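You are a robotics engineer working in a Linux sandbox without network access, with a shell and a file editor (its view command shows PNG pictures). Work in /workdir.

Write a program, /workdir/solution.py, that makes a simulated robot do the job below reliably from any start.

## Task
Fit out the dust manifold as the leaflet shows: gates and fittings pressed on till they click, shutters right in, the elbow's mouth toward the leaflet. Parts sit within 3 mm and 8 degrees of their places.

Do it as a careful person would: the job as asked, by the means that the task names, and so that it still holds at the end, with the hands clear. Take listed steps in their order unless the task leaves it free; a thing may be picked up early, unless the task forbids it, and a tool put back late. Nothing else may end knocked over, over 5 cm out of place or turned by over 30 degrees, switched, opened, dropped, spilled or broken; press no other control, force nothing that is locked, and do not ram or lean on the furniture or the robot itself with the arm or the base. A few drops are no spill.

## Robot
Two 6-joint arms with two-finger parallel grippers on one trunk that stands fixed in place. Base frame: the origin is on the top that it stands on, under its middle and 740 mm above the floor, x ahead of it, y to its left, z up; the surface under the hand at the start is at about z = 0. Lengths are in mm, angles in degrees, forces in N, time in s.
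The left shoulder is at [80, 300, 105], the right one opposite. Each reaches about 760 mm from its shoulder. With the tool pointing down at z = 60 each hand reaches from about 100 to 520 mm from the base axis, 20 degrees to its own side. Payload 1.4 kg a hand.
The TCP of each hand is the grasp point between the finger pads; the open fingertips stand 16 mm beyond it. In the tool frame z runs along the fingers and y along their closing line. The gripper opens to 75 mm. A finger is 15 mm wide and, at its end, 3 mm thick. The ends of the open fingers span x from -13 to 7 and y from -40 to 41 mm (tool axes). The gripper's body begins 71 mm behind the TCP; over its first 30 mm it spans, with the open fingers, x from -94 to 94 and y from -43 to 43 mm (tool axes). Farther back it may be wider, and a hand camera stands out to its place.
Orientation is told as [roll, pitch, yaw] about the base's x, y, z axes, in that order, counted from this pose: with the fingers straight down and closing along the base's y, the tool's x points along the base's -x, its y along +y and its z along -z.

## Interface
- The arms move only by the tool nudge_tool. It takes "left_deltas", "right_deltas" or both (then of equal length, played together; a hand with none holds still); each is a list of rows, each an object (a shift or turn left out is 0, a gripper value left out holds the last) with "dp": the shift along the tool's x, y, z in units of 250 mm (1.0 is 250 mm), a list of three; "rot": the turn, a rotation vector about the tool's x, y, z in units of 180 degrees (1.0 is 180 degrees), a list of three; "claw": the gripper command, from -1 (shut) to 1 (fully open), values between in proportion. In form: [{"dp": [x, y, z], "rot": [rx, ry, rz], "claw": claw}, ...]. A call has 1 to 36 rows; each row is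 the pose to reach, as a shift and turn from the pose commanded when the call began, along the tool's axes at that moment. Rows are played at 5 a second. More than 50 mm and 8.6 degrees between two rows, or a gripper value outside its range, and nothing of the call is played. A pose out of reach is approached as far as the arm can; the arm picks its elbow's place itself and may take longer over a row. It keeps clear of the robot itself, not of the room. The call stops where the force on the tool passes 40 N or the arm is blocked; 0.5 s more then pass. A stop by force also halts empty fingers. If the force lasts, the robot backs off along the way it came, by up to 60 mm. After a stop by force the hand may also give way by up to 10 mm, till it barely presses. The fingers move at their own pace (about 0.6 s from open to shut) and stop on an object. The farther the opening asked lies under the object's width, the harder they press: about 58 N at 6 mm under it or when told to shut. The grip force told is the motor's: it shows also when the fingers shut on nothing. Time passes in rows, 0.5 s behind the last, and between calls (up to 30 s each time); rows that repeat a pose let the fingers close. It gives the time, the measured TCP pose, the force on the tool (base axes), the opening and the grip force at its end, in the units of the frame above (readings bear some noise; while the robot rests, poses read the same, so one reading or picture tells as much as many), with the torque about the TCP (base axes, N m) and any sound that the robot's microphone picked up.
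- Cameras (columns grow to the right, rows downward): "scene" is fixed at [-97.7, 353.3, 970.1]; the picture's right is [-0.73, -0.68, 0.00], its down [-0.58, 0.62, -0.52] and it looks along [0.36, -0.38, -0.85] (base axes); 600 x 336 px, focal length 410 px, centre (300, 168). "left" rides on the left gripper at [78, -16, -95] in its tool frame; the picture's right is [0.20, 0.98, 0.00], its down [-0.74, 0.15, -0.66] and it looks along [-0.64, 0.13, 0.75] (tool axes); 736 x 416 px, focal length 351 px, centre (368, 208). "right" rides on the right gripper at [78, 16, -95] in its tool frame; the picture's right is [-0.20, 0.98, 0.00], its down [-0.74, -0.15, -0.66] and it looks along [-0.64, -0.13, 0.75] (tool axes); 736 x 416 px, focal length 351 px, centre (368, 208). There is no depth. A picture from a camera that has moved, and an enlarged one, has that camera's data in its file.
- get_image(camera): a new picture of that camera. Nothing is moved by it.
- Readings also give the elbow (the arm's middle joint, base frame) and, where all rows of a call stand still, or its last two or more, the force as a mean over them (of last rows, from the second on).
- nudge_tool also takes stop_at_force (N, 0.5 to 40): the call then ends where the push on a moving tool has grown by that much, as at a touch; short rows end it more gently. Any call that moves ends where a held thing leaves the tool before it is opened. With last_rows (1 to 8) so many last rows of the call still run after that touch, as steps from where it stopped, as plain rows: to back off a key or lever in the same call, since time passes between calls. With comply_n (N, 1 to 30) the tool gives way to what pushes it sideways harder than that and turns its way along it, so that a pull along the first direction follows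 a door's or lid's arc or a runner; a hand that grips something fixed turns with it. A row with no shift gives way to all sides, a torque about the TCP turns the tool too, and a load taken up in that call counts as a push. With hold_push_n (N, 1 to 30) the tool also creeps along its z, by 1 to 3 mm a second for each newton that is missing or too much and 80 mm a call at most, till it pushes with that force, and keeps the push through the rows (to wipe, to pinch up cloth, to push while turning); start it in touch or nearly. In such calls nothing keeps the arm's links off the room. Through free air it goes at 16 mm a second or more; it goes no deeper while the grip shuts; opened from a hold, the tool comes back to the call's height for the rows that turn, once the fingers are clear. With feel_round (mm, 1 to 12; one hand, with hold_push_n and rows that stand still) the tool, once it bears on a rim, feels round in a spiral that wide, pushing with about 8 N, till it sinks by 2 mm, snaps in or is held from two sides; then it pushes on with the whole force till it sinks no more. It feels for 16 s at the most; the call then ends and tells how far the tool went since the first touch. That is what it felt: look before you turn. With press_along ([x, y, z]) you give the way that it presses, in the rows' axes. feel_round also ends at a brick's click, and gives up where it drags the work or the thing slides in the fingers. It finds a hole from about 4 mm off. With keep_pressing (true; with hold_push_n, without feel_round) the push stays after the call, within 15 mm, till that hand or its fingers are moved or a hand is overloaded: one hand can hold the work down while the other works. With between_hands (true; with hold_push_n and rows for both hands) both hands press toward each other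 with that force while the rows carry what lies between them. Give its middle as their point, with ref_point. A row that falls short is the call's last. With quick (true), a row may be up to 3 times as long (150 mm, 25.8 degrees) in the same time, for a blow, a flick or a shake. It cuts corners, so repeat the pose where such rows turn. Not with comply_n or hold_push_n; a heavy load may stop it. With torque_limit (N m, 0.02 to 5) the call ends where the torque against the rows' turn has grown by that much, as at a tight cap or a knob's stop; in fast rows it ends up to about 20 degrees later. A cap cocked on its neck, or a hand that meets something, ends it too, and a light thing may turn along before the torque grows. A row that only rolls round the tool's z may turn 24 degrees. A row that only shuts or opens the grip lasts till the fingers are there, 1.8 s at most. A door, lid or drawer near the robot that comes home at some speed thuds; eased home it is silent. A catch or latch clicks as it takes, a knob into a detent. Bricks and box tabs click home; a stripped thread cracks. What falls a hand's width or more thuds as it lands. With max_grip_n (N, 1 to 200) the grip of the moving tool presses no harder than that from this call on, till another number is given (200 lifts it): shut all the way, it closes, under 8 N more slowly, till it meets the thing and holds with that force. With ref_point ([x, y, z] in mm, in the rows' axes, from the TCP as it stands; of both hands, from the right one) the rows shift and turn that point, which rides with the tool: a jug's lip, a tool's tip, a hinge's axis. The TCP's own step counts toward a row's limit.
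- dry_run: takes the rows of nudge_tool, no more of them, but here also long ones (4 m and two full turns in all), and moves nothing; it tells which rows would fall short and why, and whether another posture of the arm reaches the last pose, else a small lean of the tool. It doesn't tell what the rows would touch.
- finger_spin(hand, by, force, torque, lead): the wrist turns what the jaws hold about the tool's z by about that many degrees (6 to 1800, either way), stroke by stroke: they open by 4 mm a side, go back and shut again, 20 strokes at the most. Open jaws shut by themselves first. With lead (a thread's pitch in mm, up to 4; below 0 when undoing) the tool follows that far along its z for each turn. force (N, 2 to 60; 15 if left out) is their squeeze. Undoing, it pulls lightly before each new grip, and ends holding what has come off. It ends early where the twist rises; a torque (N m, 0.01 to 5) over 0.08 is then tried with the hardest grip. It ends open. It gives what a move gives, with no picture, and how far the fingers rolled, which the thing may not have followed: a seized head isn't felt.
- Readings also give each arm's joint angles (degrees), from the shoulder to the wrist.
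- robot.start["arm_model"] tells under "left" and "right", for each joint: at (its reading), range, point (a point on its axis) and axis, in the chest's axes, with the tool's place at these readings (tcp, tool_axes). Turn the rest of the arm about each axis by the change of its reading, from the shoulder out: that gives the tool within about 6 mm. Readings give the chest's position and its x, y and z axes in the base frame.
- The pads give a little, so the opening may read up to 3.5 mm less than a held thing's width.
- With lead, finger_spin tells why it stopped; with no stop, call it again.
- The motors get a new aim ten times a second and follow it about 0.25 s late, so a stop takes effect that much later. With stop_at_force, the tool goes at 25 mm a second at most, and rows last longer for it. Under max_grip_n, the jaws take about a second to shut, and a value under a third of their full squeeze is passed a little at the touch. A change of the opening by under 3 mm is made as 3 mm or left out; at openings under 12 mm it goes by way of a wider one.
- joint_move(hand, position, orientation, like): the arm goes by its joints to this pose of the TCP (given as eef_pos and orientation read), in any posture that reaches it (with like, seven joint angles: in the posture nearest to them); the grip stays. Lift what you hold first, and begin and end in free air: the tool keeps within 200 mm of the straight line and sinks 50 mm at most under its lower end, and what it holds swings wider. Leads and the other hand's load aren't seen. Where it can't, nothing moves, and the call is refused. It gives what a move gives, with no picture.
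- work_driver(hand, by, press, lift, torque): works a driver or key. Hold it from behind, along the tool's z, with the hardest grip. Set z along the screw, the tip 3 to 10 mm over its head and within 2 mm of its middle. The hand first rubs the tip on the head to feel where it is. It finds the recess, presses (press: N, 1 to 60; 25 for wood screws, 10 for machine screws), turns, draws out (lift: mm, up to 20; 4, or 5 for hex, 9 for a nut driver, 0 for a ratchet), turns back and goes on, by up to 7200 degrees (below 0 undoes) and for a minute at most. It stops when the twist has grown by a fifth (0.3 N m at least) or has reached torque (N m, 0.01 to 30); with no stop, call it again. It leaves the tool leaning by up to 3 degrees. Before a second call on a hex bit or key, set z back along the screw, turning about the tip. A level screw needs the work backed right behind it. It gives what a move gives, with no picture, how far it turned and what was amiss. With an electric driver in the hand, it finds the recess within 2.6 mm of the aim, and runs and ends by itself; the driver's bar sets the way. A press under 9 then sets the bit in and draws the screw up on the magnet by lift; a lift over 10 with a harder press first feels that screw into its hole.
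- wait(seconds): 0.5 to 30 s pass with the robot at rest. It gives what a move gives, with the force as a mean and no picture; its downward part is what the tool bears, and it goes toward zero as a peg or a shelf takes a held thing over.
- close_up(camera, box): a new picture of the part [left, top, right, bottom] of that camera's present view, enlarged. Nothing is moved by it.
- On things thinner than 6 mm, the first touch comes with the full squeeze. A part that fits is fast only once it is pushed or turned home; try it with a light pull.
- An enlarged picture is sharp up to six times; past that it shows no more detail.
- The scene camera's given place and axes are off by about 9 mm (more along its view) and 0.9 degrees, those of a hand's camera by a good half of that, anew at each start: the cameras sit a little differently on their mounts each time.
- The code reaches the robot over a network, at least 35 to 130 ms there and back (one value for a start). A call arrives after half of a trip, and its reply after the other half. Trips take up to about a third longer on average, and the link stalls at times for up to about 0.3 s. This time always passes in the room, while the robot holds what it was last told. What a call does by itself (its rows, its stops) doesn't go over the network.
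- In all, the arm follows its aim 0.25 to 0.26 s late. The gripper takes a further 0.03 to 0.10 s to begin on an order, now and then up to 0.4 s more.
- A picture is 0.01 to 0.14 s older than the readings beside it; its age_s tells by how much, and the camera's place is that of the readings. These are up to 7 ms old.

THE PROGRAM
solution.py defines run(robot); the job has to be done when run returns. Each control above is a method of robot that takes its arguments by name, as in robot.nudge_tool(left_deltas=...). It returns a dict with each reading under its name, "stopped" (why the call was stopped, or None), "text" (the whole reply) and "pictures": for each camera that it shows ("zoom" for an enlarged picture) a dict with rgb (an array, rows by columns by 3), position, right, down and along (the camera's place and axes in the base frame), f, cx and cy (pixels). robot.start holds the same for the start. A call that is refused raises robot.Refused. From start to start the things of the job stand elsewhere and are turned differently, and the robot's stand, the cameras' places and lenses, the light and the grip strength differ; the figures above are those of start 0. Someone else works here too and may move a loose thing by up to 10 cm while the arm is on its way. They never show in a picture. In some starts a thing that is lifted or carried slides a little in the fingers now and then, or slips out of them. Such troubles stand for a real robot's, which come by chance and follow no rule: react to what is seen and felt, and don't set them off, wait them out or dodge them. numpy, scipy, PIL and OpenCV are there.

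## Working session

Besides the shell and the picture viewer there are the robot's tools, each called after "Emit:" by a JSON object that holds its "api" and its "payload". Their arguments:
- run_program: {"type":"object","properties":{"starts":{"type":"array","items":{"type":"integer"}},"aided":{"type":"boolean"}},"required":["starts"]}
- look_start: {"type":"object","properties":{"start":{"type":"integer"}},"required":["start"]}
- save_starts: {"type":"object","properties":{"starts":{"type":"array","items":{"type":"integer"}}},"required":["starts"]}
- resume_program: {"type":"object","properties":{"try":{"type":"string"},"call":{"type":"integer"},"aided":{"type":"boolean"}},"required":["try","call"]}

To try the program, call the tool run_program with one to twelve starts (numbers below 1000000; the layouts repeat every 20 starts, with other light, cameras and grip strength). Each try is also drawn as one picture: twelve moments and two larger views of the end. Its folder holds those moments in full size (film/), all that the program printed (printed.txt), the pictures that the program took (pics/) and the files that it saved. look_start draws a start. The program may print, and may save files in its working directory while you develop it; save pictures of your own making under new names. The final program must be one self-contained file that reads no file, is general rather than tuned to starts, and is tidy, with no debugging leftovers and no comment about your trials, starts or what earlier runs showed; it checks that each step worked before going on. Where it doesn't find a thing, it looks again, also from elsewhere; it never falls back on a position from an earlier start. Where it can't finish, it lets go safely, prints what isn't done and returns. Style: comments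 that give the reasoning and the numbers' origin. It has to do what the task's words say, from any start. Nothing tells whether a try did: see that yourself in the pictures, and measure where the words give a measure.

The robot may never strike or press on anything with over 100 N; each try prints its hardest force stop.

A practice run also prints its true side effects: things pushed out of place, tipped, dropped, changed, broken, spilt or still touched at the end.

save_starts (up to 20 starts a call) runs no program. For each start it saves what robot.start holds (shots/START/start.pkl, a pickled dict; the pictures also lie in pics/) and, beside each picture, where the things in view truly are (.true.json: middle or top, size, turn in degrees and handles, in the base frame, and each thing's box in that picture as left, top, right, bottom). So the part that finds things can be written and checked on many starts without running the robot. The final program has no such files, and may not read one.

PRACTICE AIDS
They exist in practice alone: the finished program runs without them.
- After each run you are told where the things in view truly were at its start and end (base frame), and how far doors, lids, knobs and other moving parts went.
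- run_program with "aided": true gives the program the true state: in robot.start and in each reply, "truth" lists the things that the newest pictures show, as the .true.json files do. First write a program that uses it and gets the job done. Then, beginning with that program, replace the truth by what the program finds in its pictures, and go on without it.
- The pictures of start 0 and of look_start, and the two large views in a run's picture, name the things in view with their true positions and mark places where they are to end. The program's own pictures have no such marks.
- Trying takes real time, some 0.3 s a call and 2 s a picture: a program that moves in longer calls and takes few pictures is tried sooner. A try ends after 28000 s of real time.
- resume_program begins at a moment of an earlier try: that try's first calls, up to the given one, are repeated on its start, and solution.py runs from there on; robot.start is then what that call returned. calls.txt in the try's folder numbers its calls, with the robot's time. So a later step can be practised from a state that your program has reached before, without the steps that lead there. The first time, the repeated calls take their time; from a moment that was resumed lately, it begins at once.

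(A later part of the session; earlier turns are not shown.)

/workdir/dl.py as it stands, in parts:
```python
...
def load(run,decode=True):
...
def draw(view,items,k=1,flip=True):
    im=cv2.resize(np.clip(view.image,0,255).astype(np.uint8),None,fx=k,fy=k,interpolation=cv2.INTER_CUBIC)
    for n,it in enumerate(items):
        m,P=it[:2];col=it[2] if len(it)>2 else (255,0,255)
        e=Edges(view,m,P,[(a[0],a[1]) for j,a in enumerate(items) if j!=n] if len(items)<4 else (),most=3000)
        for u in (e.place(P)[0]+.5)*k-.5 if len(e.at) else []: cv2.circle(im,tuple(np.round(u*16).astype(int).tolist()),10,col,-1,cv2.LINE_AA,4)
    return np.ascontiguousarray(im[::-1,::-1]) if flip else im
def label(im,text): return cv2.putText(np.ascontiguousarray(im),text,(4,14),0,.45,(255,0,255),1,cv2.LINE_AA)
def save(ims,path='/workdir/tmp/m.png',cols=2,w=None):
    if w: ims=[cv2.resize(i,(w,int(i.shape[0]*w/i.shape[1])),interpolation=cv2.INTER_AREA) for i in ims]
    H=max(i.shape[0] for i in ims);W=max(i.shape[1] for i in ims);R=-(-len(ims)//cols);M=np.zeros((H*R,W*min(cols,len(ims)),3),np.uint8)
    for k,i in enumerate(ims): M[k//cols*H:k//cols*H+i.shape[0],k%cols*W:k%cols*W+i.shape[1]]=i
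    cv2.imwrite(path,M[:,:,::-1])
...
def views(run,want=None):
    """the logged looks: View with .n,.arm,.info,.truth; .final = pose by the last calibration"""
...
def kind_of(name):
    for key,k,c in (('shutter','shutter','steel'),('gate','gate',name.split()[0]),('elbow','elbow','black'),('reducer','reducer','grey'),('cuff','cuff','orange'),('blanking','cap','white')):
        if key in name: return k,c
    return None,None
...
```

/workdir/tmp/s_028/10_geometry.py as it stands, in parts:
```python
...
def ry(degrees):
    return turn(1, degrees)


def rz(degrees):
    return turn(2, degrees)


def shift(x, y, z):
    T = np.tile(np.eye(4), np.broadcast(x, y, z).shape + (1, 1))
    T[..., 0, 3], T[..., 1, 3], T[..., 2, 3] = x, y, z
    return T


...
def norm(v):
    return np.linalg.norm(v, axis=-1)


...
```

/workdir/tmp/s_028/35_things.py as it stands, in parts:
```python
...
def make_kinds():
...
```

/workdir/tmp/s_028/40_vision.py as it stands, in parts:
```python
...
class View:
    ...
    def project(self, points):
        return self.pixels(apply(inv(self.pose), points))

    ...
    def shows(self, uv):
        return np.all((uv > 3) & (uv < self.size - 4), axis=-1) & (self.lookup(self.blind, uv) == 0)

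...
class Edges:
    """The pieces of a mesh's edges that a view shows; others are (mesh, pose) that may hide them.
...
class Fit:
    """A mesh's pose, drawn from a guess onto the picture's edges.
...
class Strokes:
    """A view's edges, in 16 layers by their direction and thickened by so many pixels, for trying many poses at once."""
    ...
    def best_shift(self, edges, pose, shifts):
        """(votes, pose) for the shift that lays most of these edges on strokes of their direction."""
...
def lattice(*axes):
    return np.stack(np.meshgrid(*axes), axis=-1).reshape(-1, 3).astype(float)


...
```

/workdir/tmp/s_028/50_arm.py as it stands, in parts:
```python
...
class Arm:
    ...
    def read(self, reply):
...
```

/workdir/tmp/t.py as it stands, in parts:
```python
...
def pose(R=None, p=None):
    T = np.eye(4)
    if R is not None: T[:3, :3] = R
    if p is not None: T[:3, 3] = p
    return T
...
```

```bash
cd /workdir && export OMP_NUM_THREADS=1 OPENBLAS_NUM_THREADS=1 && sed -n 1,94p s/35_things.py; cat > tmp/t91.py <<'E'
exec(open('/workdir/dl.py').read())
import collections
for run in sys.argv[1:]:
    last=None
    for n,name,kw,r in load(run,False):
        for t in r.get('truth',[]):
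            if 'elbow' in t['name']:
                k=(tuple(np.round(np.array(t['centre'])/3)),)
                if k!=last and t['centre'][2]<45: print(run,n,{a:b for a,b in t.items() if a not in('name','box')})
                last=k
E
python3 tmp/t91.py 031_start15 031_start13 031_start66 031_start76 031_start96| cut -c1-220 | head -70
```

```text
# ---------------------------------------------------------------------------------------------
# The things of the job. Their sizes were measured in close-up pictures. Each part's frame has z
# up and x toward the leaflet when the part is fitted, and its origin at the part's foot.

PORTS = ('red', 'yellow', 'green', 'blue')      # from the robot's left to its right
PITCH, DECK, RING = 90.0, 56.5, 15.8            # between ports; the manifold's top; a port's collar
GATE_BODY, GATE_TOP, GATE_COLLAR, SLOT = (15.1, 31.9), 49.25, 40, 23.3
CHAMFER = 1.2
UPRIGHT = np.eye(4)


def rim(inner, outer, z):
    return [(outer, z - CHAMFER), (outer - CHAMFER, z), (inner + CHAMFER, z), (inner, z - CHAMFER)]


def socket(depth):
    """The profile of a fitting's foot, from its inner roof round to its outer wall."""
    return [(0, depth), (20.4, depth), (20.4, CHAMFER), (20.4 + CHAMFER, 0), (24.5 - CHAMFER, 0), (24.5, CHAMFER)]


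def port(colour):
    return shift(0, (1.5 - PORTS.index(colour)) * PITCH, DECK)


def collar_skin():
    return lathe([(24.7, 0)] + rim(19.7, 24.7, RING) + [(19.7, 1.8)])


def manifold_mesh():
    mesh = Mesh(block(-42, 42, -185, 185, 10, DECK), block(-58.4, 58.4, -185, 185, 2, 10),
                *[moved(port(colour), collar_skin()) for colour in PORTS])
    mesh.middle = np.array([0, 0, DECK])
    return mesh


def gate_mesh():
    def ring(x, half_width, z0, z1):
        return [(x, -half_width, z0), (x, half_width, z0), (x, half_width, z1), (x, -half_width, z1)]
    throat = (23.4, SLOT - 2.4, SLOT + 2.4)
    body = loft([ring(-18, *throat), ring(-28.6, *throat), ring(-30, 24.6, SLOT - 3.75, SLOT + 3.75),
                 ring(-30, 28, *GATE_BODY), ring(30, 28, *GATE_BODY)], caps=True)
    upper = [(20.05, GATE_BODY[1])] + rim(16, 20.05, GATE_TOP) + [(16, GATE_BODY[1])]
    lower = [(16, GATE_BODY[0])] + [(r, -z) for r, z in rim(16, 20.05, 0)[::-1]] + [(20.05, GATE_BODY[0])]
    return Mesh(body, lathe(upper), lathe(lower))


ELBOW_BEND, ELBOW_AXIS, ELBOW_MOUTH = 30.6, 52.0, 44.1


def elbow_bend(degrees):
    return shift(ELBOW_BEND, 0, ELBOW_AXIS - ELBOW_BEND) @ ry(degrees) @ shift(-ELBOW_BEND, 0, 0)


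def elbow_mesh():
    mouth = shift(ELBOW_MOUTH, 0, ELBOW_AXIS) @ ry(90)
    rings = [circle(22.5, 20, 32)] + [apply(elbow_bend(a), circle(22.5, 0, 32)) for a in np.linspace(0, 90, 11)]
    rings += [apply(mouth, circle(r, z, 32)) for r, z in ((22.5, -0.8), (21.7, 0), (18.8, 0), (18, -0.8), (18, -7.5), (0, -7.5))]
    return Mesh(lathe(socket(18) + [(24.5, 18.8), (23.3, 20), (22.5, 20)]), loft(rings))


def grips(width, centre, turns, leans, frame=np.eye(4), tips=None, past=8, fits=False):
    """Tool poses in a part's frame: (pose, width of what is gripped, lean, fit to put the part in by).

    The fingers close along y turned by each of turns, and lean from straight down toward x. Their
    tips reach so far past the centre, which is raised, if tips is given, till they end at that height.
    """
    found = []
    for lean in leans:
        s, c = np.sin(np.radians(lean)), np.cos(np.radians(lean))
        z = centre[2] if tips is None else tips + past * c + max(8 * s, -3 * s)
        found += [(frame @ shift(centre[0], centre[1], z) @ rz(a) @ ry(-lean) @ DOWN @ shift(1, 0, past - 16), width, lean, fits)
                  for a in turns]
    return found


class Kind:
    """One kind of part: how it looks, what room it takes, how it can lie, and how it can be gripped.

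    It is laid out in one of its rests, and a fall may leave it in one of its upsets too. Its
    lookalikes are turns of it that only a close look tells apart.
    """

    def __init__(self, name, mesh, solids, rests, holds, upsets=(), lookalikes=(UPRIGHT,), is_round=False, rock=12):
        self.name, self.mesh, self.solids, self.is_round, self.lookalikes = name, mesh, solids, is_round, np.array(lookalikes)
        self.laid_out, self.upsets = [self.on_table(R) for R in rests], [self.on_table(R) for R in upsets]
        self.rests = []
        for turned, R in itertools.product(lookalikes, self.laid_out + self.upsets):
            if all((R @ turned)[2, :3] @ rest[2, :3] < 0.99 for rest in self.rests):
                self.rests.append(self.on_table(R @ turned))
        spaced = np.unique(np.floor(mesh.at / 9), axis=0, return_index=True)[1]
        self.balls = np.c_[mesh.at[spaced], np.zeros(len(spaced))]
        holds = [hold for hold in holds if self.can_reach(*hold[:2])]
        self.grip, self.width, self.lean, self.fits = (np.array(column) for column in zip(*holds))
        self.hands = np.array([[carried(grip, gripper_balls(side, opening_for(width))) for grip, width, _, _ in holds] for side in (1, -1)])
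031_start15 0 {'centre': [497.0, 391.0, 23.0], 'size': [49.0, 68.0, 74.0], 'yaw': 146.0, 'tilt': 99, 'foot_top_z': [-14.0, 59.0]}
031_start15 610 {'centre': [505.0, 378.0, 28.0], 'size': [49.0, 68.0, 74.0], 'yaw': -37.0, 'tilt': 79, 'foot_top_z': [-12.0, 68.0]}
031_start15 613 {'centre': [500.0, 389.0, 23.0], 'size': [49.0, 68.0, 74.0], 'yaw': 171.0, 'tilt': 99, 'foot_top_z': [-14.0, 59.0]}
031_start15 621 {'centre': [500.0, 378.0, 26.0], 'size': [49.0, 68.0, 74.0], 'yaw': 90.0, 'tilt': 105, 'foot_top_z': [-8.0, 59.0]}
031_start15 624 {'centre': [497.0, 374.0, 23.0], 'size': [49.0, 68.0, 74.0], 'yaw': 143.0, 'tilt': 99, 'foot_top_z': [-14.0, 59.0]}
031_start15 630 {'centre': [495.0, 373.0, 23.0], 'size': [49.0, 68.0, 74.0], 'yaw': 140.0, 'tilt': 99, 'foot_top_z': [-14.0, 59.0]}
031_start15 636 {'centre': [493.0, 375.0, 23.0], 'size': [49.0, 68.0, 74.0], 'yaw': 140.0, 'tilt': 99, 'foot_top_z': [-14.0, 60.0]}
031_start15 639 {'centre': [497.0, 403.0, 25.0], 'size': [49.0, 68.0, 74.0], 'yaw': 159.0, 'tilt': 122, 'foot_top_z': [-29.0, 79.0]}
031_start15 1364 {'centre': [508.0, 411.0, 28.0], 'size': [49.0, 68.0, 74.0], 'yaw': 160.0, 'tilt': 147, 'foot_top_z': [-23.0, 78.0]}
031_start15 1365 {'centre': [488.0, 332.0, 25.0], 'size': [49.0, 68.0, 74.0], 'yaw': -162.0, 'tilt': 122, 'foot_top_z': [-28.0, 79.0]}
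031_start15 1502 {'centre': [488.0, 331.0, 25.0], 'size': [49.0, 68.0, 74.0], 'yaw': -161.0, 'tilt': 123, 'foot_top_z': [-28.0, 79.0]}
031_start15 1503 {'centre': [395.0, 299.0, 23.0], 'size': [49.0, 68.0, 74.0], 'yaw': -176.0, 'tilt': 99, 'foot_top_z': [-13.0, 59.0]}
031_start15 1523 {'centre': [395.0, 298.0, 23.0], 'size': [49.0, 68.0, 74.0], 'yaw': -174.0, 'tilt': 99, 'foot_top_z': [-14.0, 59.0]}
031_start15 1526 {'centre': [328.0, 210.0, 23.0], 'size': [49.0, 68.0, 74.0], 'yaw': -150.0, 'tilt': 101, 'foot_top_z': [-14.0, 60.0]}
031_start15 1545 {'centre': [329.0, 209.0, 23.0], 'size': [49.0, 68.0, 74.0], 'yaw': -159.0, 'tilt': 99, 'foot_top_z': [-14.0, 59.0]}
031_start15 1547 {'centre': [328.0, 209.0, 23.0], 'size': [49.0, 68.0, 74.0], 'yaw': -158.0, 'tilt': 99, 'foot_top_z': [-13.0, 59.0]}
031_start15 1556 {'centre': [333.0, -8.0, 44.0], 'size': [49.0, 68.0, 74.0], 'yaw': -83.0, 'tilt': 13, 'foot_top_z': [2.0, 86.0]}
031_start15 1557 {'centre': [335.0, -10.0, 41.0], 'size': [49.0, 68.0, 74.0], 'yaw': -83.0, 'tilt': 12, 'foot_top_z': [-1.0, 84.0]}
031_start15 1558 {'centre': [335.0, -12.0, 39.0], 'size': [49.0, 68.0, 74.0], 'yaw': -84.0, 'tilt': 3, 'foot_top_z': [-1.0, 78.0]}
031_start15 1560 {'centre': [337.0, -10.0, 37.0], 'size': [49.0, 68.0, 74.0], 'yaw': -83.0, 'tilt': 0, 'foot_top_z': [0.0, 75.0]}
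031_start15 1578 {'centre': [367.0, 18.0, 23.0], 'size': [49.0, 68.0, 74.0], 'yaw': -148.0, 'tilt': 99, 'foot_top_z': [-14.0, 59.0]}
031_start15 1595 {'centre': [369.0, 19.0, 23.0], 'size': [49.0, 68.0, 74.0], 'yaw': -146.0, 'tilt': 99, 'foot_top_z': [-14.0, 59.0]}
031_start15 1602 {'centre': [206.0, -155.0, 29.0], 'size': [49.0, 68.0, 74.0], 'yaw': -158.0, 'tilt': 97, 'foot_top_z': [-6.0, 64.0]}
031_start15 1603 {'centre': [206.0, -155.0, 23.0], 'size': [49.0, 68.0, 74.0], 'yaw': -153.0, 'tilt': 98, 'foot_top_z': [-12.0, 58.0]}
031_start15 1604 {'centre': [208.0, -159.0, 23.0], 'size': [49.0, 68.0, 74.0], 'yaw': -148.0, 'tilt': 99, 'foot_top_z': [-12.0, 58.0]}
031_start15 1606 {'centre': [209.0, -160.0, 23.0], 'size': [49.0, 68.0, 74.0], 'yaw': -156.0, 'tilt': 99, 'foot_top_z': [-14.0, 59.0]}
031_start15 1626 {'centre': [213.0, -85.0, 42.0], 'size': [49.0, 68.0, 74.0], 'yaw': -147.0, 'tilt': 14, 'foot_top_z': [0.0, 84.0]}
031_start15 1627 {'centre': [210.0, -87.0, 41.0], 'size': [49.0, 68.0, 74.0], 'yaw': -146.0, 'tilt': 12, 'foot_top_z': [0.0, 83.0]}
031_start15 1629 {'centre': [213.0, -83.0, 37.0], 'size': [49.0, 68.0, 74.0], 'yaw': -151.0, 'tilt': 0, 'foot_top_z': [0.0, 75.0]}
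031_start15 1644 {'centre': [213.0, -85.0, 38.0], 'size': [49.0, 68.0, 74.0], 'yaw': -154.0, 'tilt': 3, 'foot_top_z': [-1.0, 77.0]}
031_start13 0 {'centre': [560.0, 176.0, 23.0], 'size': [49.0, 68.0, 74.0], 'yaw': 165.0, 'tilt': 99, 'foot_top_z': [-14.0, 59.0]}
031_start13 542 {'centre': [574.0, 166.0, 35.0], 'size': [49.0, 68.0, 74.0], 'yaw': 100.0, 'tilt': 150, 'foot_top_z': [-13.0, 83.0]}
031_start13 544 {'centre': [575.0, 166.0, 36.0], 'size': [49.0, 68.0, 74.0], 'yaw': 100.0, 'tilt': 150, 'foot_top_z': [-12.0, 84.0]}
031_start13 545 {'centre': [454.0, 177.0, 33.0], 'size': [49.0, 68.0, 74.0], 'yaw': 108.0, 'tilt': 149, 'foot_top_z': [-15.0, 81.0]}
031_start13 546 {'centre': [367.0, 130.0, 34.0], 'size': [49.0, 68.0, 74.0], 'yaw': 117.0, 'tilt': 151, 'foot_top_z': [-14.0, 81.0]}
031_start13 547 {'centre': [374.0, 126.0, 33.0], 'size': [49.0, 68.0, 74.0], 'yaw': 121.0, 'tilt': 145, 'foot_top_z': [-15.0, 80.0]}
031_start13 548 {'centre': [377.0, 123.0, 31.0], 'size': [49.0, 68.0, 74.0], 'yaw': 122.0, 'tilt': 138, 'foot_top_z': [-16.0, 78.0]}
031_start13 550 {'centre': [375.0, 119.0, 28.0], 'size': [49.0, 68.0, 74.0], 'yaw': 133.0, 'tilt': 132, 'foot_top_z': [-22.0, 78.0]}
031_start13 551 {'centre': [370.0, 117.0, 25.0], 'size': [49.0, 68.0, 74.0], 'yaw': 138.0, 'tilt': 126, 'foot_top_z': [-27.0, 78.0]}
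031_start13 762 {'centre': [342.0, 93.0, 24.0], 'size': [49.0, 68.0, 74.0], 'yaw': 123.0, 'tilt': 113, 'foot_top_z': [-28.0, 77.0]}
031_start13 841 {'centre': [345.0, 84.0, 23.0], 'size': [49.0, 68.0, 74.0], 'yaw': 108.0, 'tilt': 99, 'foot_top_z': [-13.0, 59.0]}
031_start13 854 {'centre': [347.0, 86.0, 24.0], 'size': [49.0, 68.0, 74.0], 'yaw': 90.0, 'tilt': 105, 'foot_top_z': [-15.0, 63.0]}
031_start13 855 {'centre': [328.0, 21.0, 23.0], 'size': [49.0, 68.0, 74.0], 'yaw': 125.0, 'tilt': 99, 'foot_top_z': [-14.0, 60.0]}
031_start13 868 {'centre': [331.0, 5.0, 28.0], 'size': [49.0, 68.0, 74.0], 'yaw': -58.0, 'tilt': 78, 'foot_top_z': [-13.0, 69.0]}
031_start13 871 {'centre': [325.0, 14.0, 23.0], 'size': [49.0, 68.0, 74.0], 'yaw': 119.0, 'tilt': 99, 'foot_top_z': [-14.0, 59.0]}
031_start13 878 {'centre': [316.0, 15.0, 23.0], 'size': [49.0, 68.0, 74.0], 'yaw': 122.0, 'tilt': 99, 'foot_top_z': [-14.0, 59.0]}
031_start13 884 {'centre': [315.0, 13.0, 23.0], 'size': [49.0, 68.0, 74.0], 'yaw': 120.0, 'tilt': 99, 'foot_top_z': [-14.0, 59.0]}
031_start13 887 {'centre': [314.0, 14.0, 25.0], 'size': [49.0, 68.0, 74.0], 'yaw': 115.0, 'tilt': 126, 'foot_top_z': [-27.0, 78.0]}
031_start13 1039 {'centre': [301.0, 15.0, 24.0], 'size': [49.0, 68.0, 74.0], 'yaw': 166.0, 'tilt': 103, 'foot_top_z': [-19.0, 67.0]}
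031_start13 1040 {'centre': [292.0, 7.0, 23.0], 'size': [49.0, 68.0, 74.0], 'yaw': 126.0, 'tilt': 99, 'foot_top_z': [-14.0, 59.0]}
031_start13 1056 {'centre': [304.0, -16.0, 23.0], 'size': [49.0, 68.0, 74.0], 'yaw': 148.0, 'tilt': 99, 'foot_top_z': [-14.0, 59.0]}
031_start13 1072 {'centre': [305.0, -16.0, 23.0], 'size': [49.0, 68.0, 74.0], 'yaw': 148.0, 'tilt': 99, 'foot_top_z': [-14.0, 60.0]}
031_start13 1073 {'centre': [312.0, -31.0, 34.0], 'size': [49.0, 68.0, 74.0], 'yaw': 84.0, 'tilt': 148, 'foot_top_z': [-13.0, 80.0]}
031_start13 1079 {'centre': [328.0, -75.0, 34.0], 'size': [49.0, 68.0, 74.0], 'yaw': 19.0, 'tilt': 102, 'foot_top_z': [0.0, 67.0]}
031_start13 1080 {'centre': [329.0, -76.0, 26.0], 'size': [49.0, 68.0, 74.0], 'yaw': 20.0, 'tilt': 102, 'foot_top_z': [-7.0, 59.0]}
031_start13 1081 {'centre': [332.0, -77.0, 25.0], 'size': [49.0, 68.0, 74.0], 'yaw': 18.0, 'tilt': 97, 'foot_top_z': [-5.0, 55.0]}
031_start13 1085 {'centre': [334.0, -75.0, 23.0], 'size': [49.0, 68.0, 74.0], 'yaw': 83.0, 'tilt': 99, 'foot_top_z': [-14.0, 59.0]}
031_start13 1106 {'centre': [301.0, 82.0, 32.0], 'size': [49.0, 68.0, 74.0], 'yaw': 102.0, 'tilt': 101, 'foot_top_z': [-5.0, 70.0]}
031_start13 1107 {'centre': [302.0, 83.0, 24.0], 'size': [49.0, 68.0, 74.0], 'yaw': 104.0, 'tilt': 100, 'foot_top_z': [-13.0, 61.0]}
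031_start13 1108 {'centre': [303.0, 81.0, 23.0], 'size': [49.0, 68.0, 74.0], 'yaw': 105.0, 'tilt': 98, 'foot_top_z': [-11.0, 57.0]}
031_start13 1111 {'centre': [302.0, 83.0, 23.0], 'size': [49.0, 68.0, 74.0], 'yaw': 110.0, 'tilt': 99, 'foot_top_z': [-14.0, 59.0]}
031_start13 1125 {'centre': [301.0, 83.0, 23.0], 'size': [49.0, 68.0, 74.0], 'yaw': 110.0, 'tilt': 99, 'foot_top_z': [-14.0, 60.0]}
031_start13 1135 {'centre': [336.0, -159.0, 43.0], 'size': [49.0, 68.0, 74.0], 'yaw': 161.0, 'tilt': 12, 'foot_top_z': [1.0, 85.0]}
031_start13 1136 {'centre': [338.0, -161.0, 41.0], 'size': [49.0, 68.0, 74.0], 'yaw': 161.0, 'tilt': 10, 'foot_top_z': [0.0, 82.0]}
031_start13 1137 {'centre': [337.0, -161.0, 39.0], 'size': [49.0, 68.0, 74.0], 'yaw': 162.0, 'tilt': 3, 'foot_top_z': [0.0, 78.0]}
031_start13 1139 {'centre': [334.0, -163.0, 37.0], 'size': [49.0, 68.0, 74.0], 'yaw': 160.0, 'tilt': 0, 'foot_top_z': [0.0, 75.0]}
031_start66 0 {'centre': [585.0, 467.0, 23.0], 'size': [49.0, 68.0, 74.0], 'yaw': -129.0, 'tilt': 99, 'foot_top_z': [-14.0, 59.0]}
031_start66 645 {'centre': [585.0, 466.0, 23.0], 'size': [49.0, 68.0, 74.0], 'yaw': -128.0, 'tilt': 99, 'foot_top_z': [-14.0, 59.0]}
031_start66 646 {'centre': [585.0, 467.0, 23.0], 'size': [49.0, 68.0, 74.0], 'yaw': -129.0, 'tilt': 99, 'foot_top_z': [-14.0, 60.0]}
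031_start66 656 {'centre': [274.0, 9.0, 43.0], 'size': [49.0, 68.0, 74.0], 'yaw': -166.0, 'tilt': 12, 'foot_top_z': [1.0, 84.0]}
```

```bash
cd /workdir && export OMP_NUM_THREADS=1 OPENBLAS_NUM_THREADS=1 && cat > tmp/t92.py <<'E'
exec(open('/workdir/dl.py').read())
import collections
H=collections.defaultdict(list)
for d in sorted(glob.glob('runs/0[23]*')):
    if not os.path.exists(d+'/log.pkl'): continue
    run=os.path.basename(d);seen=collections.defaultdict(list)
    for n,name,kw,r in load(run,False):
        if name in('get_image','close_up'):
          for t in r.get('truth',[]):
            k,c=kind_of(t['name'])
            if k and t['centre'][2]<45: seen[(k,tuple(t['centre']),t.get('tilt',0),tuple(t.get('foot_top_z',())))].append(n)
    for (k,c,tilt,ft),ns in seen.items():
        if len(ns)>=3 and max(ns)-min(ns)>8: H[(k,int(round(tilt/3)*3),int(c[2]))].append((run,min(ns),max(ns),ft))
for k in sorted(H): print(k,len(H[k]),H[k][:3] if len(H[k])<12 else '')
pickle.dump(dict(H),open('tmp/rests.pkl','wb'))
E
timeout 570 python3 tmp/t92.py | cut -c1-200
```

```text
('cap', 0, 12) 69 
('cuff', 0, 27) 67 
('cuff', 93, 23) 2 [('023_start45', 390, 401, (-8.0, 55.0)), ('023_start45', 685, 985, (-9.0, 55.0))]
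('cuff', 93, 24) 4 [('023_start45', 406, 445, (-8.0, 56.0)), ('023_start45', 458, 676, (-10.0, 58.0)), ('027_start42', 529, 785, (-5.0, 53.0))]
('elbow', 0, 37) 12 
('elbow', 99, 23) 85 
('elbow', 114, 24) 3 [('031_start13', 762, 840, (-28.0, 77.0)), ('031_start96', 934, 995, (-28.0, 77.0)), ('031_start96', 1009, 1066, (-28.0, 77.0))]
('elbow', 123, 25) 5 [('031_start15', 646, 1361, (-28.0, 79.0)), ('031_start15', 1371, 1498, (-28.0, 79.0)), ('031_start66', 685, 994, (-28.0, 79.0))]
('elbow', 123, 26) 2 [('031_start76', 882, 901, (-27.0, 79.0)), ('031_start76', 905, 969, (-28.0, 79.0))]
('elbow', 126, 25) 3 [('029_start19', 154, 197, (-27.0, 78.0)), ('031_start13', 552, 744, (-27.0, 78.0)), ('031_start13', 895, 1033, (-27.0, 78.0))]
('gate', 0, 25) 301 
('gate', 18, 29) 2 [('023_start41', 472, 805, (-4.0, 62.0)), ('024_start58', 405, 1190, (-4.0, 62.0))]
('gate', 21, 30) 1 [('027_start15', 217, 1628, (-8.0, 68.0))]
('gate', 48, 30) 1 [('031_start76', 105, 247, (-10.0, 71.0))]
('gate', 57, 30) 2 [('023_start44', 181, 252, (-9.0, 68.0)), ('027_start56', 145, 185, (-9.0, 68.0))]
('gate', 63, 29) 3 [('024_start59', 195, 1865, (-8.0, 65.0)), ('025_start59', 197, 352, (-8.0, 65.0)), ('025_start59', 372, 438, (-8.0, 65.0))]
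('gate', 90, 28) 2 [('027_start56', 343, 356, (0.0, 56.0)), ('028_start33', 373, 383, (0.0, 56.0))]
('gate', 90, 30) 2 [('027_start58', 255, 278, (0.0, 60.0)), ('031_start96', 284, 296, (0.0, 60.0))]
('gate', 114, 28) 2 [('028_start33', 313, 330, (-8.0, 64.0)), ('028_start33', 344, 355, (-8.0, 64.0))]
('gate', 120, 29) 2 [('023_start42', 199, 1335, (-9.0, 67.0)), ('028_start33', 128, 301, (-9.0, 67.0))]
('gate', 180, 25) 1 [('027_start56', 303, 320, (0.0, 49.0))]
('gate', 180, 29) 1 [('031_start96', 201, 266, (4.0, 53.0))]
('reducer', 0, 31) 16 
('reducer', 105, 20) 6 [('024_start56', 1876, 1941, (-16.0, 57.0)), ('024_start59', 461, 598, (-21.0, 61.0)), ('024_start59', 603, 1865, (-21.0, 61.0))]
('reducer', 105, 21) 87 
('shutter', 0, 10) 316 
('shutter', 0, 31) 7 [('024_start56', 553, 1045, (21.0, 42.0)), ('024_start56', 1062, 1154, (21.0, 42.0)), ('024_start56', 1165, 1178, (21.0, 42.0))]
('shutter', 9, 15) 3 [('028_start39', 444, 456, (0.0, 30.0)), ('028_start39', 469, 547, (0.0, 31.0)), ('031_start36', 348, 358, (0.0, 30.0))]
('shutter', 18, 22) 1 [('023_start41', 472, 805, (0.0, 44.0))]
('shutter', 21, 22) 1 [('024_start58', 405, 1190, (0.0, 44.0))]
('shutter', 42, 32) 1 [('030_start19', 147, 194, (-1.0, 65.0))]
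('shutter', 165, 3) 5 [('024_start44', 400, 705, (-16.0, 22.0)), ('024_start44', 715, 1026, (-16.0, 22.0)), ('027_start16', 331, 402, (-16.0, 22.0))]
('shutter', 174, 7) 1 [('024_start44', 1043, 1057, (-7.0, 21.0))]
```

```bash
cd /workdir && export OMP_NUM_THREADS=1 OPENBLAS_NUM_THREADS=1 && cat > tmp/t93.py <<'E'
exec(open('/workdir/dl.py').read())
K=make_kinds();k=K['elbow'];H=pickle.load(open('tmp/rests.pkl','rb'));ims=[]
for key in [('elbow',114,24),('elbow',123,25),('elbow',123,26),('elbow',126,25)]:
  for run,a,b,ft in H[key]:
    V=[v for v in views(run,set(range(a,b+1))) if any('elbow' in t['name'] for t in v.truth or [])]
    def tr(v): return next(t for t in v.truth if 'elbow' in t['name'])
    V=[v for v in V if v.shows(v.project(np.array(tr(v)['centre'])+np.array([[40,0,0],[-40,0,0],[0,40,0],[0,-40,0],[0,0,0]]))).all()]
    V.sort(key=lambda v:norm(v.pose[:3,3]-tr(v)['centre']))
    for v in V[:2]:
        t=tr(v);c=np.array(t['centre']);res=[]
        S=Strokes(v,1.0);sh=lattice(np.arange(-14,15,2),np.arange(-14,15,2),0);pk=[]
        for phi in range(-75,76,15):
            for yaw in range(0,360,10):
                R=rz(yaw)@ry(-t['tilt'])@rz(phi);P=shift(*c)@R@shift(-9.8,0,-37.25)
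                pk.append(S.best_shift(Edges(v,k.mesh,P,most=150),P,sh))
        pk.sort(key=lambda p:-p[0])
        fits=[Fit(v,k.mesh,P,(5,5,3,8,8,8),(2,1.3,.9,.6,.45)) for _,P in pk[:12]]
        f=max(fits,key=lambda f:f.support);r=f.pose[2,:3]
        print(key[1:],run,v.n,'q %.2f'%f.quality,'tilt %.0f phi %.0f'%(np.degrees(np.arccos(r[2])),np.degrees(np.arctan2(r[1],r[0]))),'dist',round(norm(v.pose[:3,3]-c)),flush=True)
        uv=v.project(c);im=draw(v,[(k.mesh,f.pose)],3,False);x,y=(uv*3).astype(int);im=np.pad(im,((200,200),(200,200),(0,0)))[y:y+400,x:x+400];ims.append(label(im[::-1,::-1],f'{run} {v.n}'))
save(ims,cols=7,w=228)
E
timeout 570 python3 tmp/t93.py | cut -c1-200
```

```text
(114, 24) 031_start13 840 q 0.63 tilt 113 phi -50 dist 163
(114, 24) 031_start13 833 q 0.54 tilt 113 phi -50 dist 187
(114, 24) 031_start96 993 q 0.68 tilt 113 phi 49 dist 131
(114, 24) 031_start96 988 q 0.34 tilt 115 phi 77 dist 168
(114, 24) 031_start96 1019 q 0.58 tilt 113 phi 48 dist 354
(114, 24) 031_start96 1014 q 0.45 tilt 113 phi 50 dist 358
(123, 25) 031_start15 953 q 0.64 tilt 122 phi 16 dist 147
(123, 25) 031_start15 1095 q 0.58 tilt 123 phi 17 dist 159
(123, 25) 031_start15 1438 q 0.58 tilt 122 phi 17 dist 203
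(123, 25) 031_start15 1430 q 0.53 tilt 122 phi 16 dist 306
(123, 25) 031_start66 850 q 0.58 tilt 123 phi 17 dist 165
(123, 25) 031_start66 879 q 0.66 tilt 123 phi 18 dist 166
(123, 25) 031_start76 1403 q 0.47 tilt 122 phi 16 dist 271
(123, 25) 031_start76 1571 q 0.48 tilt 121 phi 17 dist 286
(123, 25) 031_start76 2625 q 0.63 tilt 123 phi 18 dist 182
(123, 25) 031_start76 2798 q 0.54 tilt 124 phi 17 dist 303
(123, 26) 031_start76 887 q 0.46 tilt 123 phi 13 dist 317
(123, 26) 031_start76 882 q 0.47 tilt 123 phi 11 dist 355
(123, 26) 031_start76 969 q 0.47 tilt 122 phi 15 dist 468
(123, 26) 031_start76 926 q 0.58 tilt 122 phi 15 dist 516
(126, 25) 029_start19 156 q 0.52 tilt 126 phi -63 dist 312
(126, 25) 029_start19 184 q 0.50 tilt 125 phi -62 dist 327
(126, 25) 031_start13 552 q 0.71 tilt 127 phi -60 dist 169
(126, 25) 031_start13 622 q 0.63 tilt 127 phi -61 dist 175
(126, 25) 031_start13 964 q 0.63 tilt 127 phi -61 dist 177
(126, 25) 031_start13 982 q 0.55 tilt 126 phi -61 dist 291
```

View /workdir/tmp/m.png

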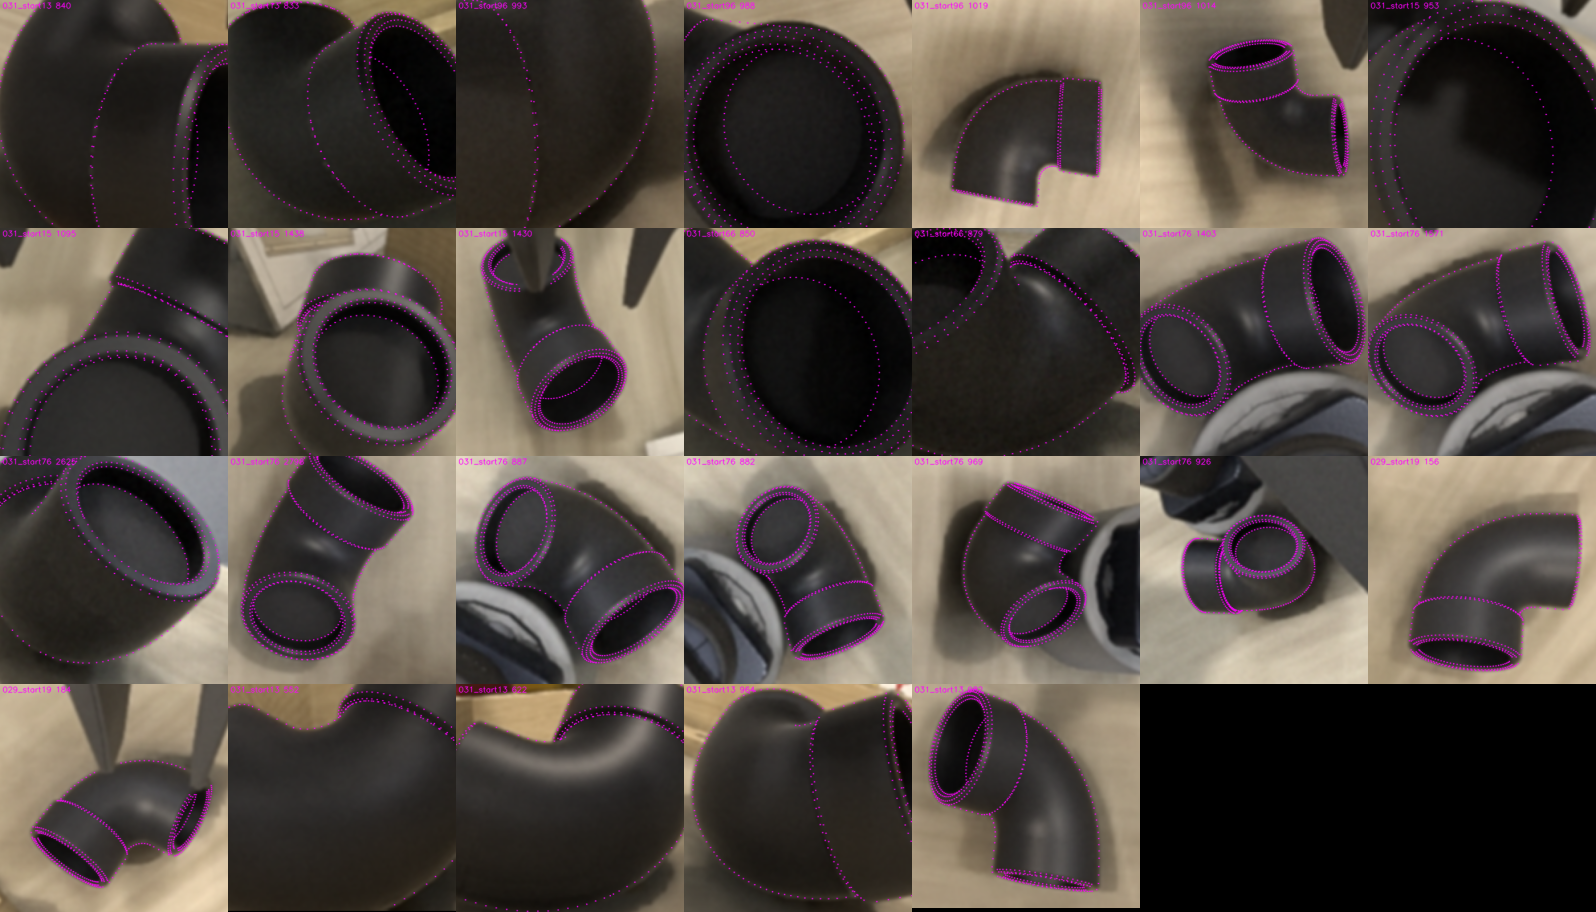

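```bash
cd /workdir && export OMP_NUM_THREADS=1 OPENBLAS_NUM_THREADS=1 && grep -E "^== .*elbow|SETBACK.*left the|rake|refind black" runs/031_start76/debug.txt | cut -c1-190 | sed 's/; the commanded.*//' | head -30; python3 tmp/t91.py 031_start76 | cut -c1-150 | tail -14; echo; grep -E "^== .*reducer|SETBACK.*left the|refind grey" runs/031_start36/debug.txt | cut -c1-190 | sed 's/; the commanded.*//' | tail -14
```

```text
[99] SETBACK the right arm was stopped: stopped in row 6 (right hand): the held thing left the tool
== rake green gate right [ 269.45 -611.7    27.26   89.4    -3.2    18.85] [ 281.87 -646.1    55.45  180.     20.8    97.69] [ 221.8  -568.68   55.45  180.     20.8    97.69]
  raked [ 3.42 -1.18  3.92 -0.63 -1.   -0.01] [-0.1  0.6  0.5]
  raked [ 6.59 -2.37  2.02 -0.89 -1.93 -2.3 ] [ 0.7 -1.7  1.5]
[555] SETBACK the left arm was stopped: stopped in row 5 (left hand): the held thing left the tool
[599] SETBACK the right arm was stopped: stopped in row 9 (right hand): the held thing left the tool
[681] SETBACK the right arm was stopped: stopped in row 9 (right hand): the held thing left the tool
== black elbow left lean -52 width 45.0 to None [ 296.23 -189.14   27.53  -99.17  -10.86   58.59] from [531.34 182.5   27.31 -99.38 -11.37 157.05]
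[832] refind black elbow [ 2.52  0.7  -4.34  0.41  1.37 -0.06] 0.65 0.58 339 [170, 174, 175]
[834] refind black elbow [-0.76 -0.03 -0.76 -0.05  0.05 -0.21] 0.60 0.60 326 [149, 149, 149]
[852] refind black elbow [ 0.63 -2.61  2.34  0.87 -0.37 -1.2 ] 0.59 0.51 334 [147, 147, 147]
== black elbow left lean -52 width 49.0 to None [156.56   8.06   0.     0.     0.   113.32] from [ 298.83 -195.22   26.76  -99.01  -11.8    57.36]
[857] refind black elbow [-2.55  0.8   1.17 -0.29 -0.08  0.59] 0.66 0.68 220 [124, 124]
[859] refind black elbow [ 0.55  0.93 -0.33  0.23 -0.63  0.45] 0.69 0.71 196 [110, 110]
[878] refind black elbow [-14.62 -17.45  12.94   0.14   0.02  -0.49] 0.03 0.02 225 [-26, -24]
[1048] SETBACK the left arm was stopped: stopped in row 4 (left hand): the held thing left the tool
== rake black elbow left [ 73.75 -45.05   3.17   0.36   0.9   91.77] [ 78.73   4.41  73.01 180.    36.77   1.85] [ 91.84 -92.71  73.01 180.    36.77   1.85]
  raked [-1.68 -1.68 -0.87  0.07  0.01  0.17] [0.2 0.3 0.1]
  raked [ 1.63 -2.56 -0.34 -0.88  0.01 -1.33] [-0.4  3.3 -1.2]
== black elbow left lean 45 width 49.0 to None [351.02 -99.41   0.     0.     0.   -21.01] from [  90.92  -89.55    0.55   -1.22    0.01 -119.6 ]
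[2625] refind black elbow [-16.17   1.5  -18.     1.34  -0.14   0.61] 0.26 0.22 254 [3, 21]
== rake black elbow left [ 70.77 -96.16  -0.54  -0.42   0.92 -31.91] [  80.75 -102.1    70.38  180.     27.62   85.04] [ 175.45 -127.34   70.38  180.     27.62   85.04]
  raked [ 0.29 -1.73 -0.45 -0.48 -0.35  0.07] [ 0.  -0.3  0.5]
  raked [ 1.7  -1.61  0.96 -0.53  0.13  0.01] [-1.7  2.8 -0.8]
031_start76 0 {'centre': [511.0, 126.0, 23.0], 'size': [49.0, 68.0, 74.0], 'yaw': -64.0, 'tilt': 99, 'foot_top_z': [-14.0, 59.0]}
031_start76 837 {'centre': [513.0, 125.0, 23.0], 'size': [49.0, 68.0, 74.0], 'yaw': -66.0, 'tilt': 99, 'foot_top_z': [-14.0, 60.0]}
031_start76 845 {'centre': [254.0, -167.0, 33.0], 'size': [49.0, 68.0, 74.0], 'yaw': -159.0, 'tilt': 98, 'foot_top_z': [-3.0, 69.0]}
031_start76 846 {'centre': [255.0, -167.0, 25.0], 'size': [49.0, 68.0, 74.0], 'yaw': -162.0, 'tilt': 99, 'foot_top_z': [-12.0, 61.0]}
031_start76 848 {'centre': [257.0, -172.0, 23.0], 'size': [49.0, 68.0, 74.0], 'yaw': 178.0, 'tilt': 101, 'foot_top_z': [-12.0, 58.0]}
031_start76 850 {'centre': [256.0, -174.0, 23.0], 'size': [49.0, 68.0, 74.0], 'yaw': -163.0, 'tilt': 99, 'foot_top_z': [-14.0, 59.0]}
031_start76 864 {'centre': [256.0, -176.0, 23.0], 'size': [49.0, 68.0, 74.0], 'yaw': -167.0, 'tilt': 99, 'foot_top_z': [-14.0, 60.0]}
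031_start76 876 {'centre': [70.0, -12.0, 26.0], 'size': [49.0, 68.0, 74.0], 'yaw': 170.0, 'tilt': 123, 'foot_top_z': [-27.0, 78.0]}
031_start76 970 {'centre': [70.0, -12.0, 25.0], 'size': [49.0, 68.0, 74.0], 'yaw': 172.0, 'tilt': 123, 'foot_top_z': [-28.0, 79.0]}
031_start76 2561 {'centre': [72.0, -100.0, 25.0], 'size': [49.0, 68.0, 74.0], 'yaw': 157.0, 'tilt': 122, 'foot_top_z': [-28.0, 79.0]}

[341] SETBACK the right arm was stopped: stopped in row 4 (right hand): the held thing left the tool
[422] SETBACK the right arm was stopped: stopped in row 5 (right hand): the held thing left the tool
[593] SETBACK the right arm was stopped: stopped in row 18 (right hand): the held thing left the tool
== grey reducer right lean 142 width 53 to None [ 242.18  209.63   28.61 -180.     76.   -115.85] from [ 674.1  -557.59   29.89  179.57   76.39  113.16]
[738] refind grey reducer [ 1.64 -2.88  0.79  0.31 -0.01  0.44] 0.56 0.49 391 [106, 106]
[740] refind grey reducer [ 2.41 -1.72  0.91 -0.1   0.05 -0.44] 0.65 0.53 384 [117, 117]
[747] SETBACK the right arm was stopped: stopped in row 6 (right hand): the held thing left the tool
== grey reducer right lean -104 width 49 to None [ 354.14 -242.69   28.61  180.     76.    -42.  ] from [ 501.62 -523.57   28.13  179.93   75.85  -94.84]
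[771] refind grey reducer [-1.89  4.23  2.96 -0.32  0.    0.15] 0.38 0.48 140 [37, 37, 36]
[773] refind grey reducer [ 0.64 -1.76 -1.68 -0.14 -0.22 -0.24] 0.53 0.55 160 [57, 57, 57]
[777] SETBACK the right arm was stopped: stopped in row 5 (right hand): the held thing left the tool
```

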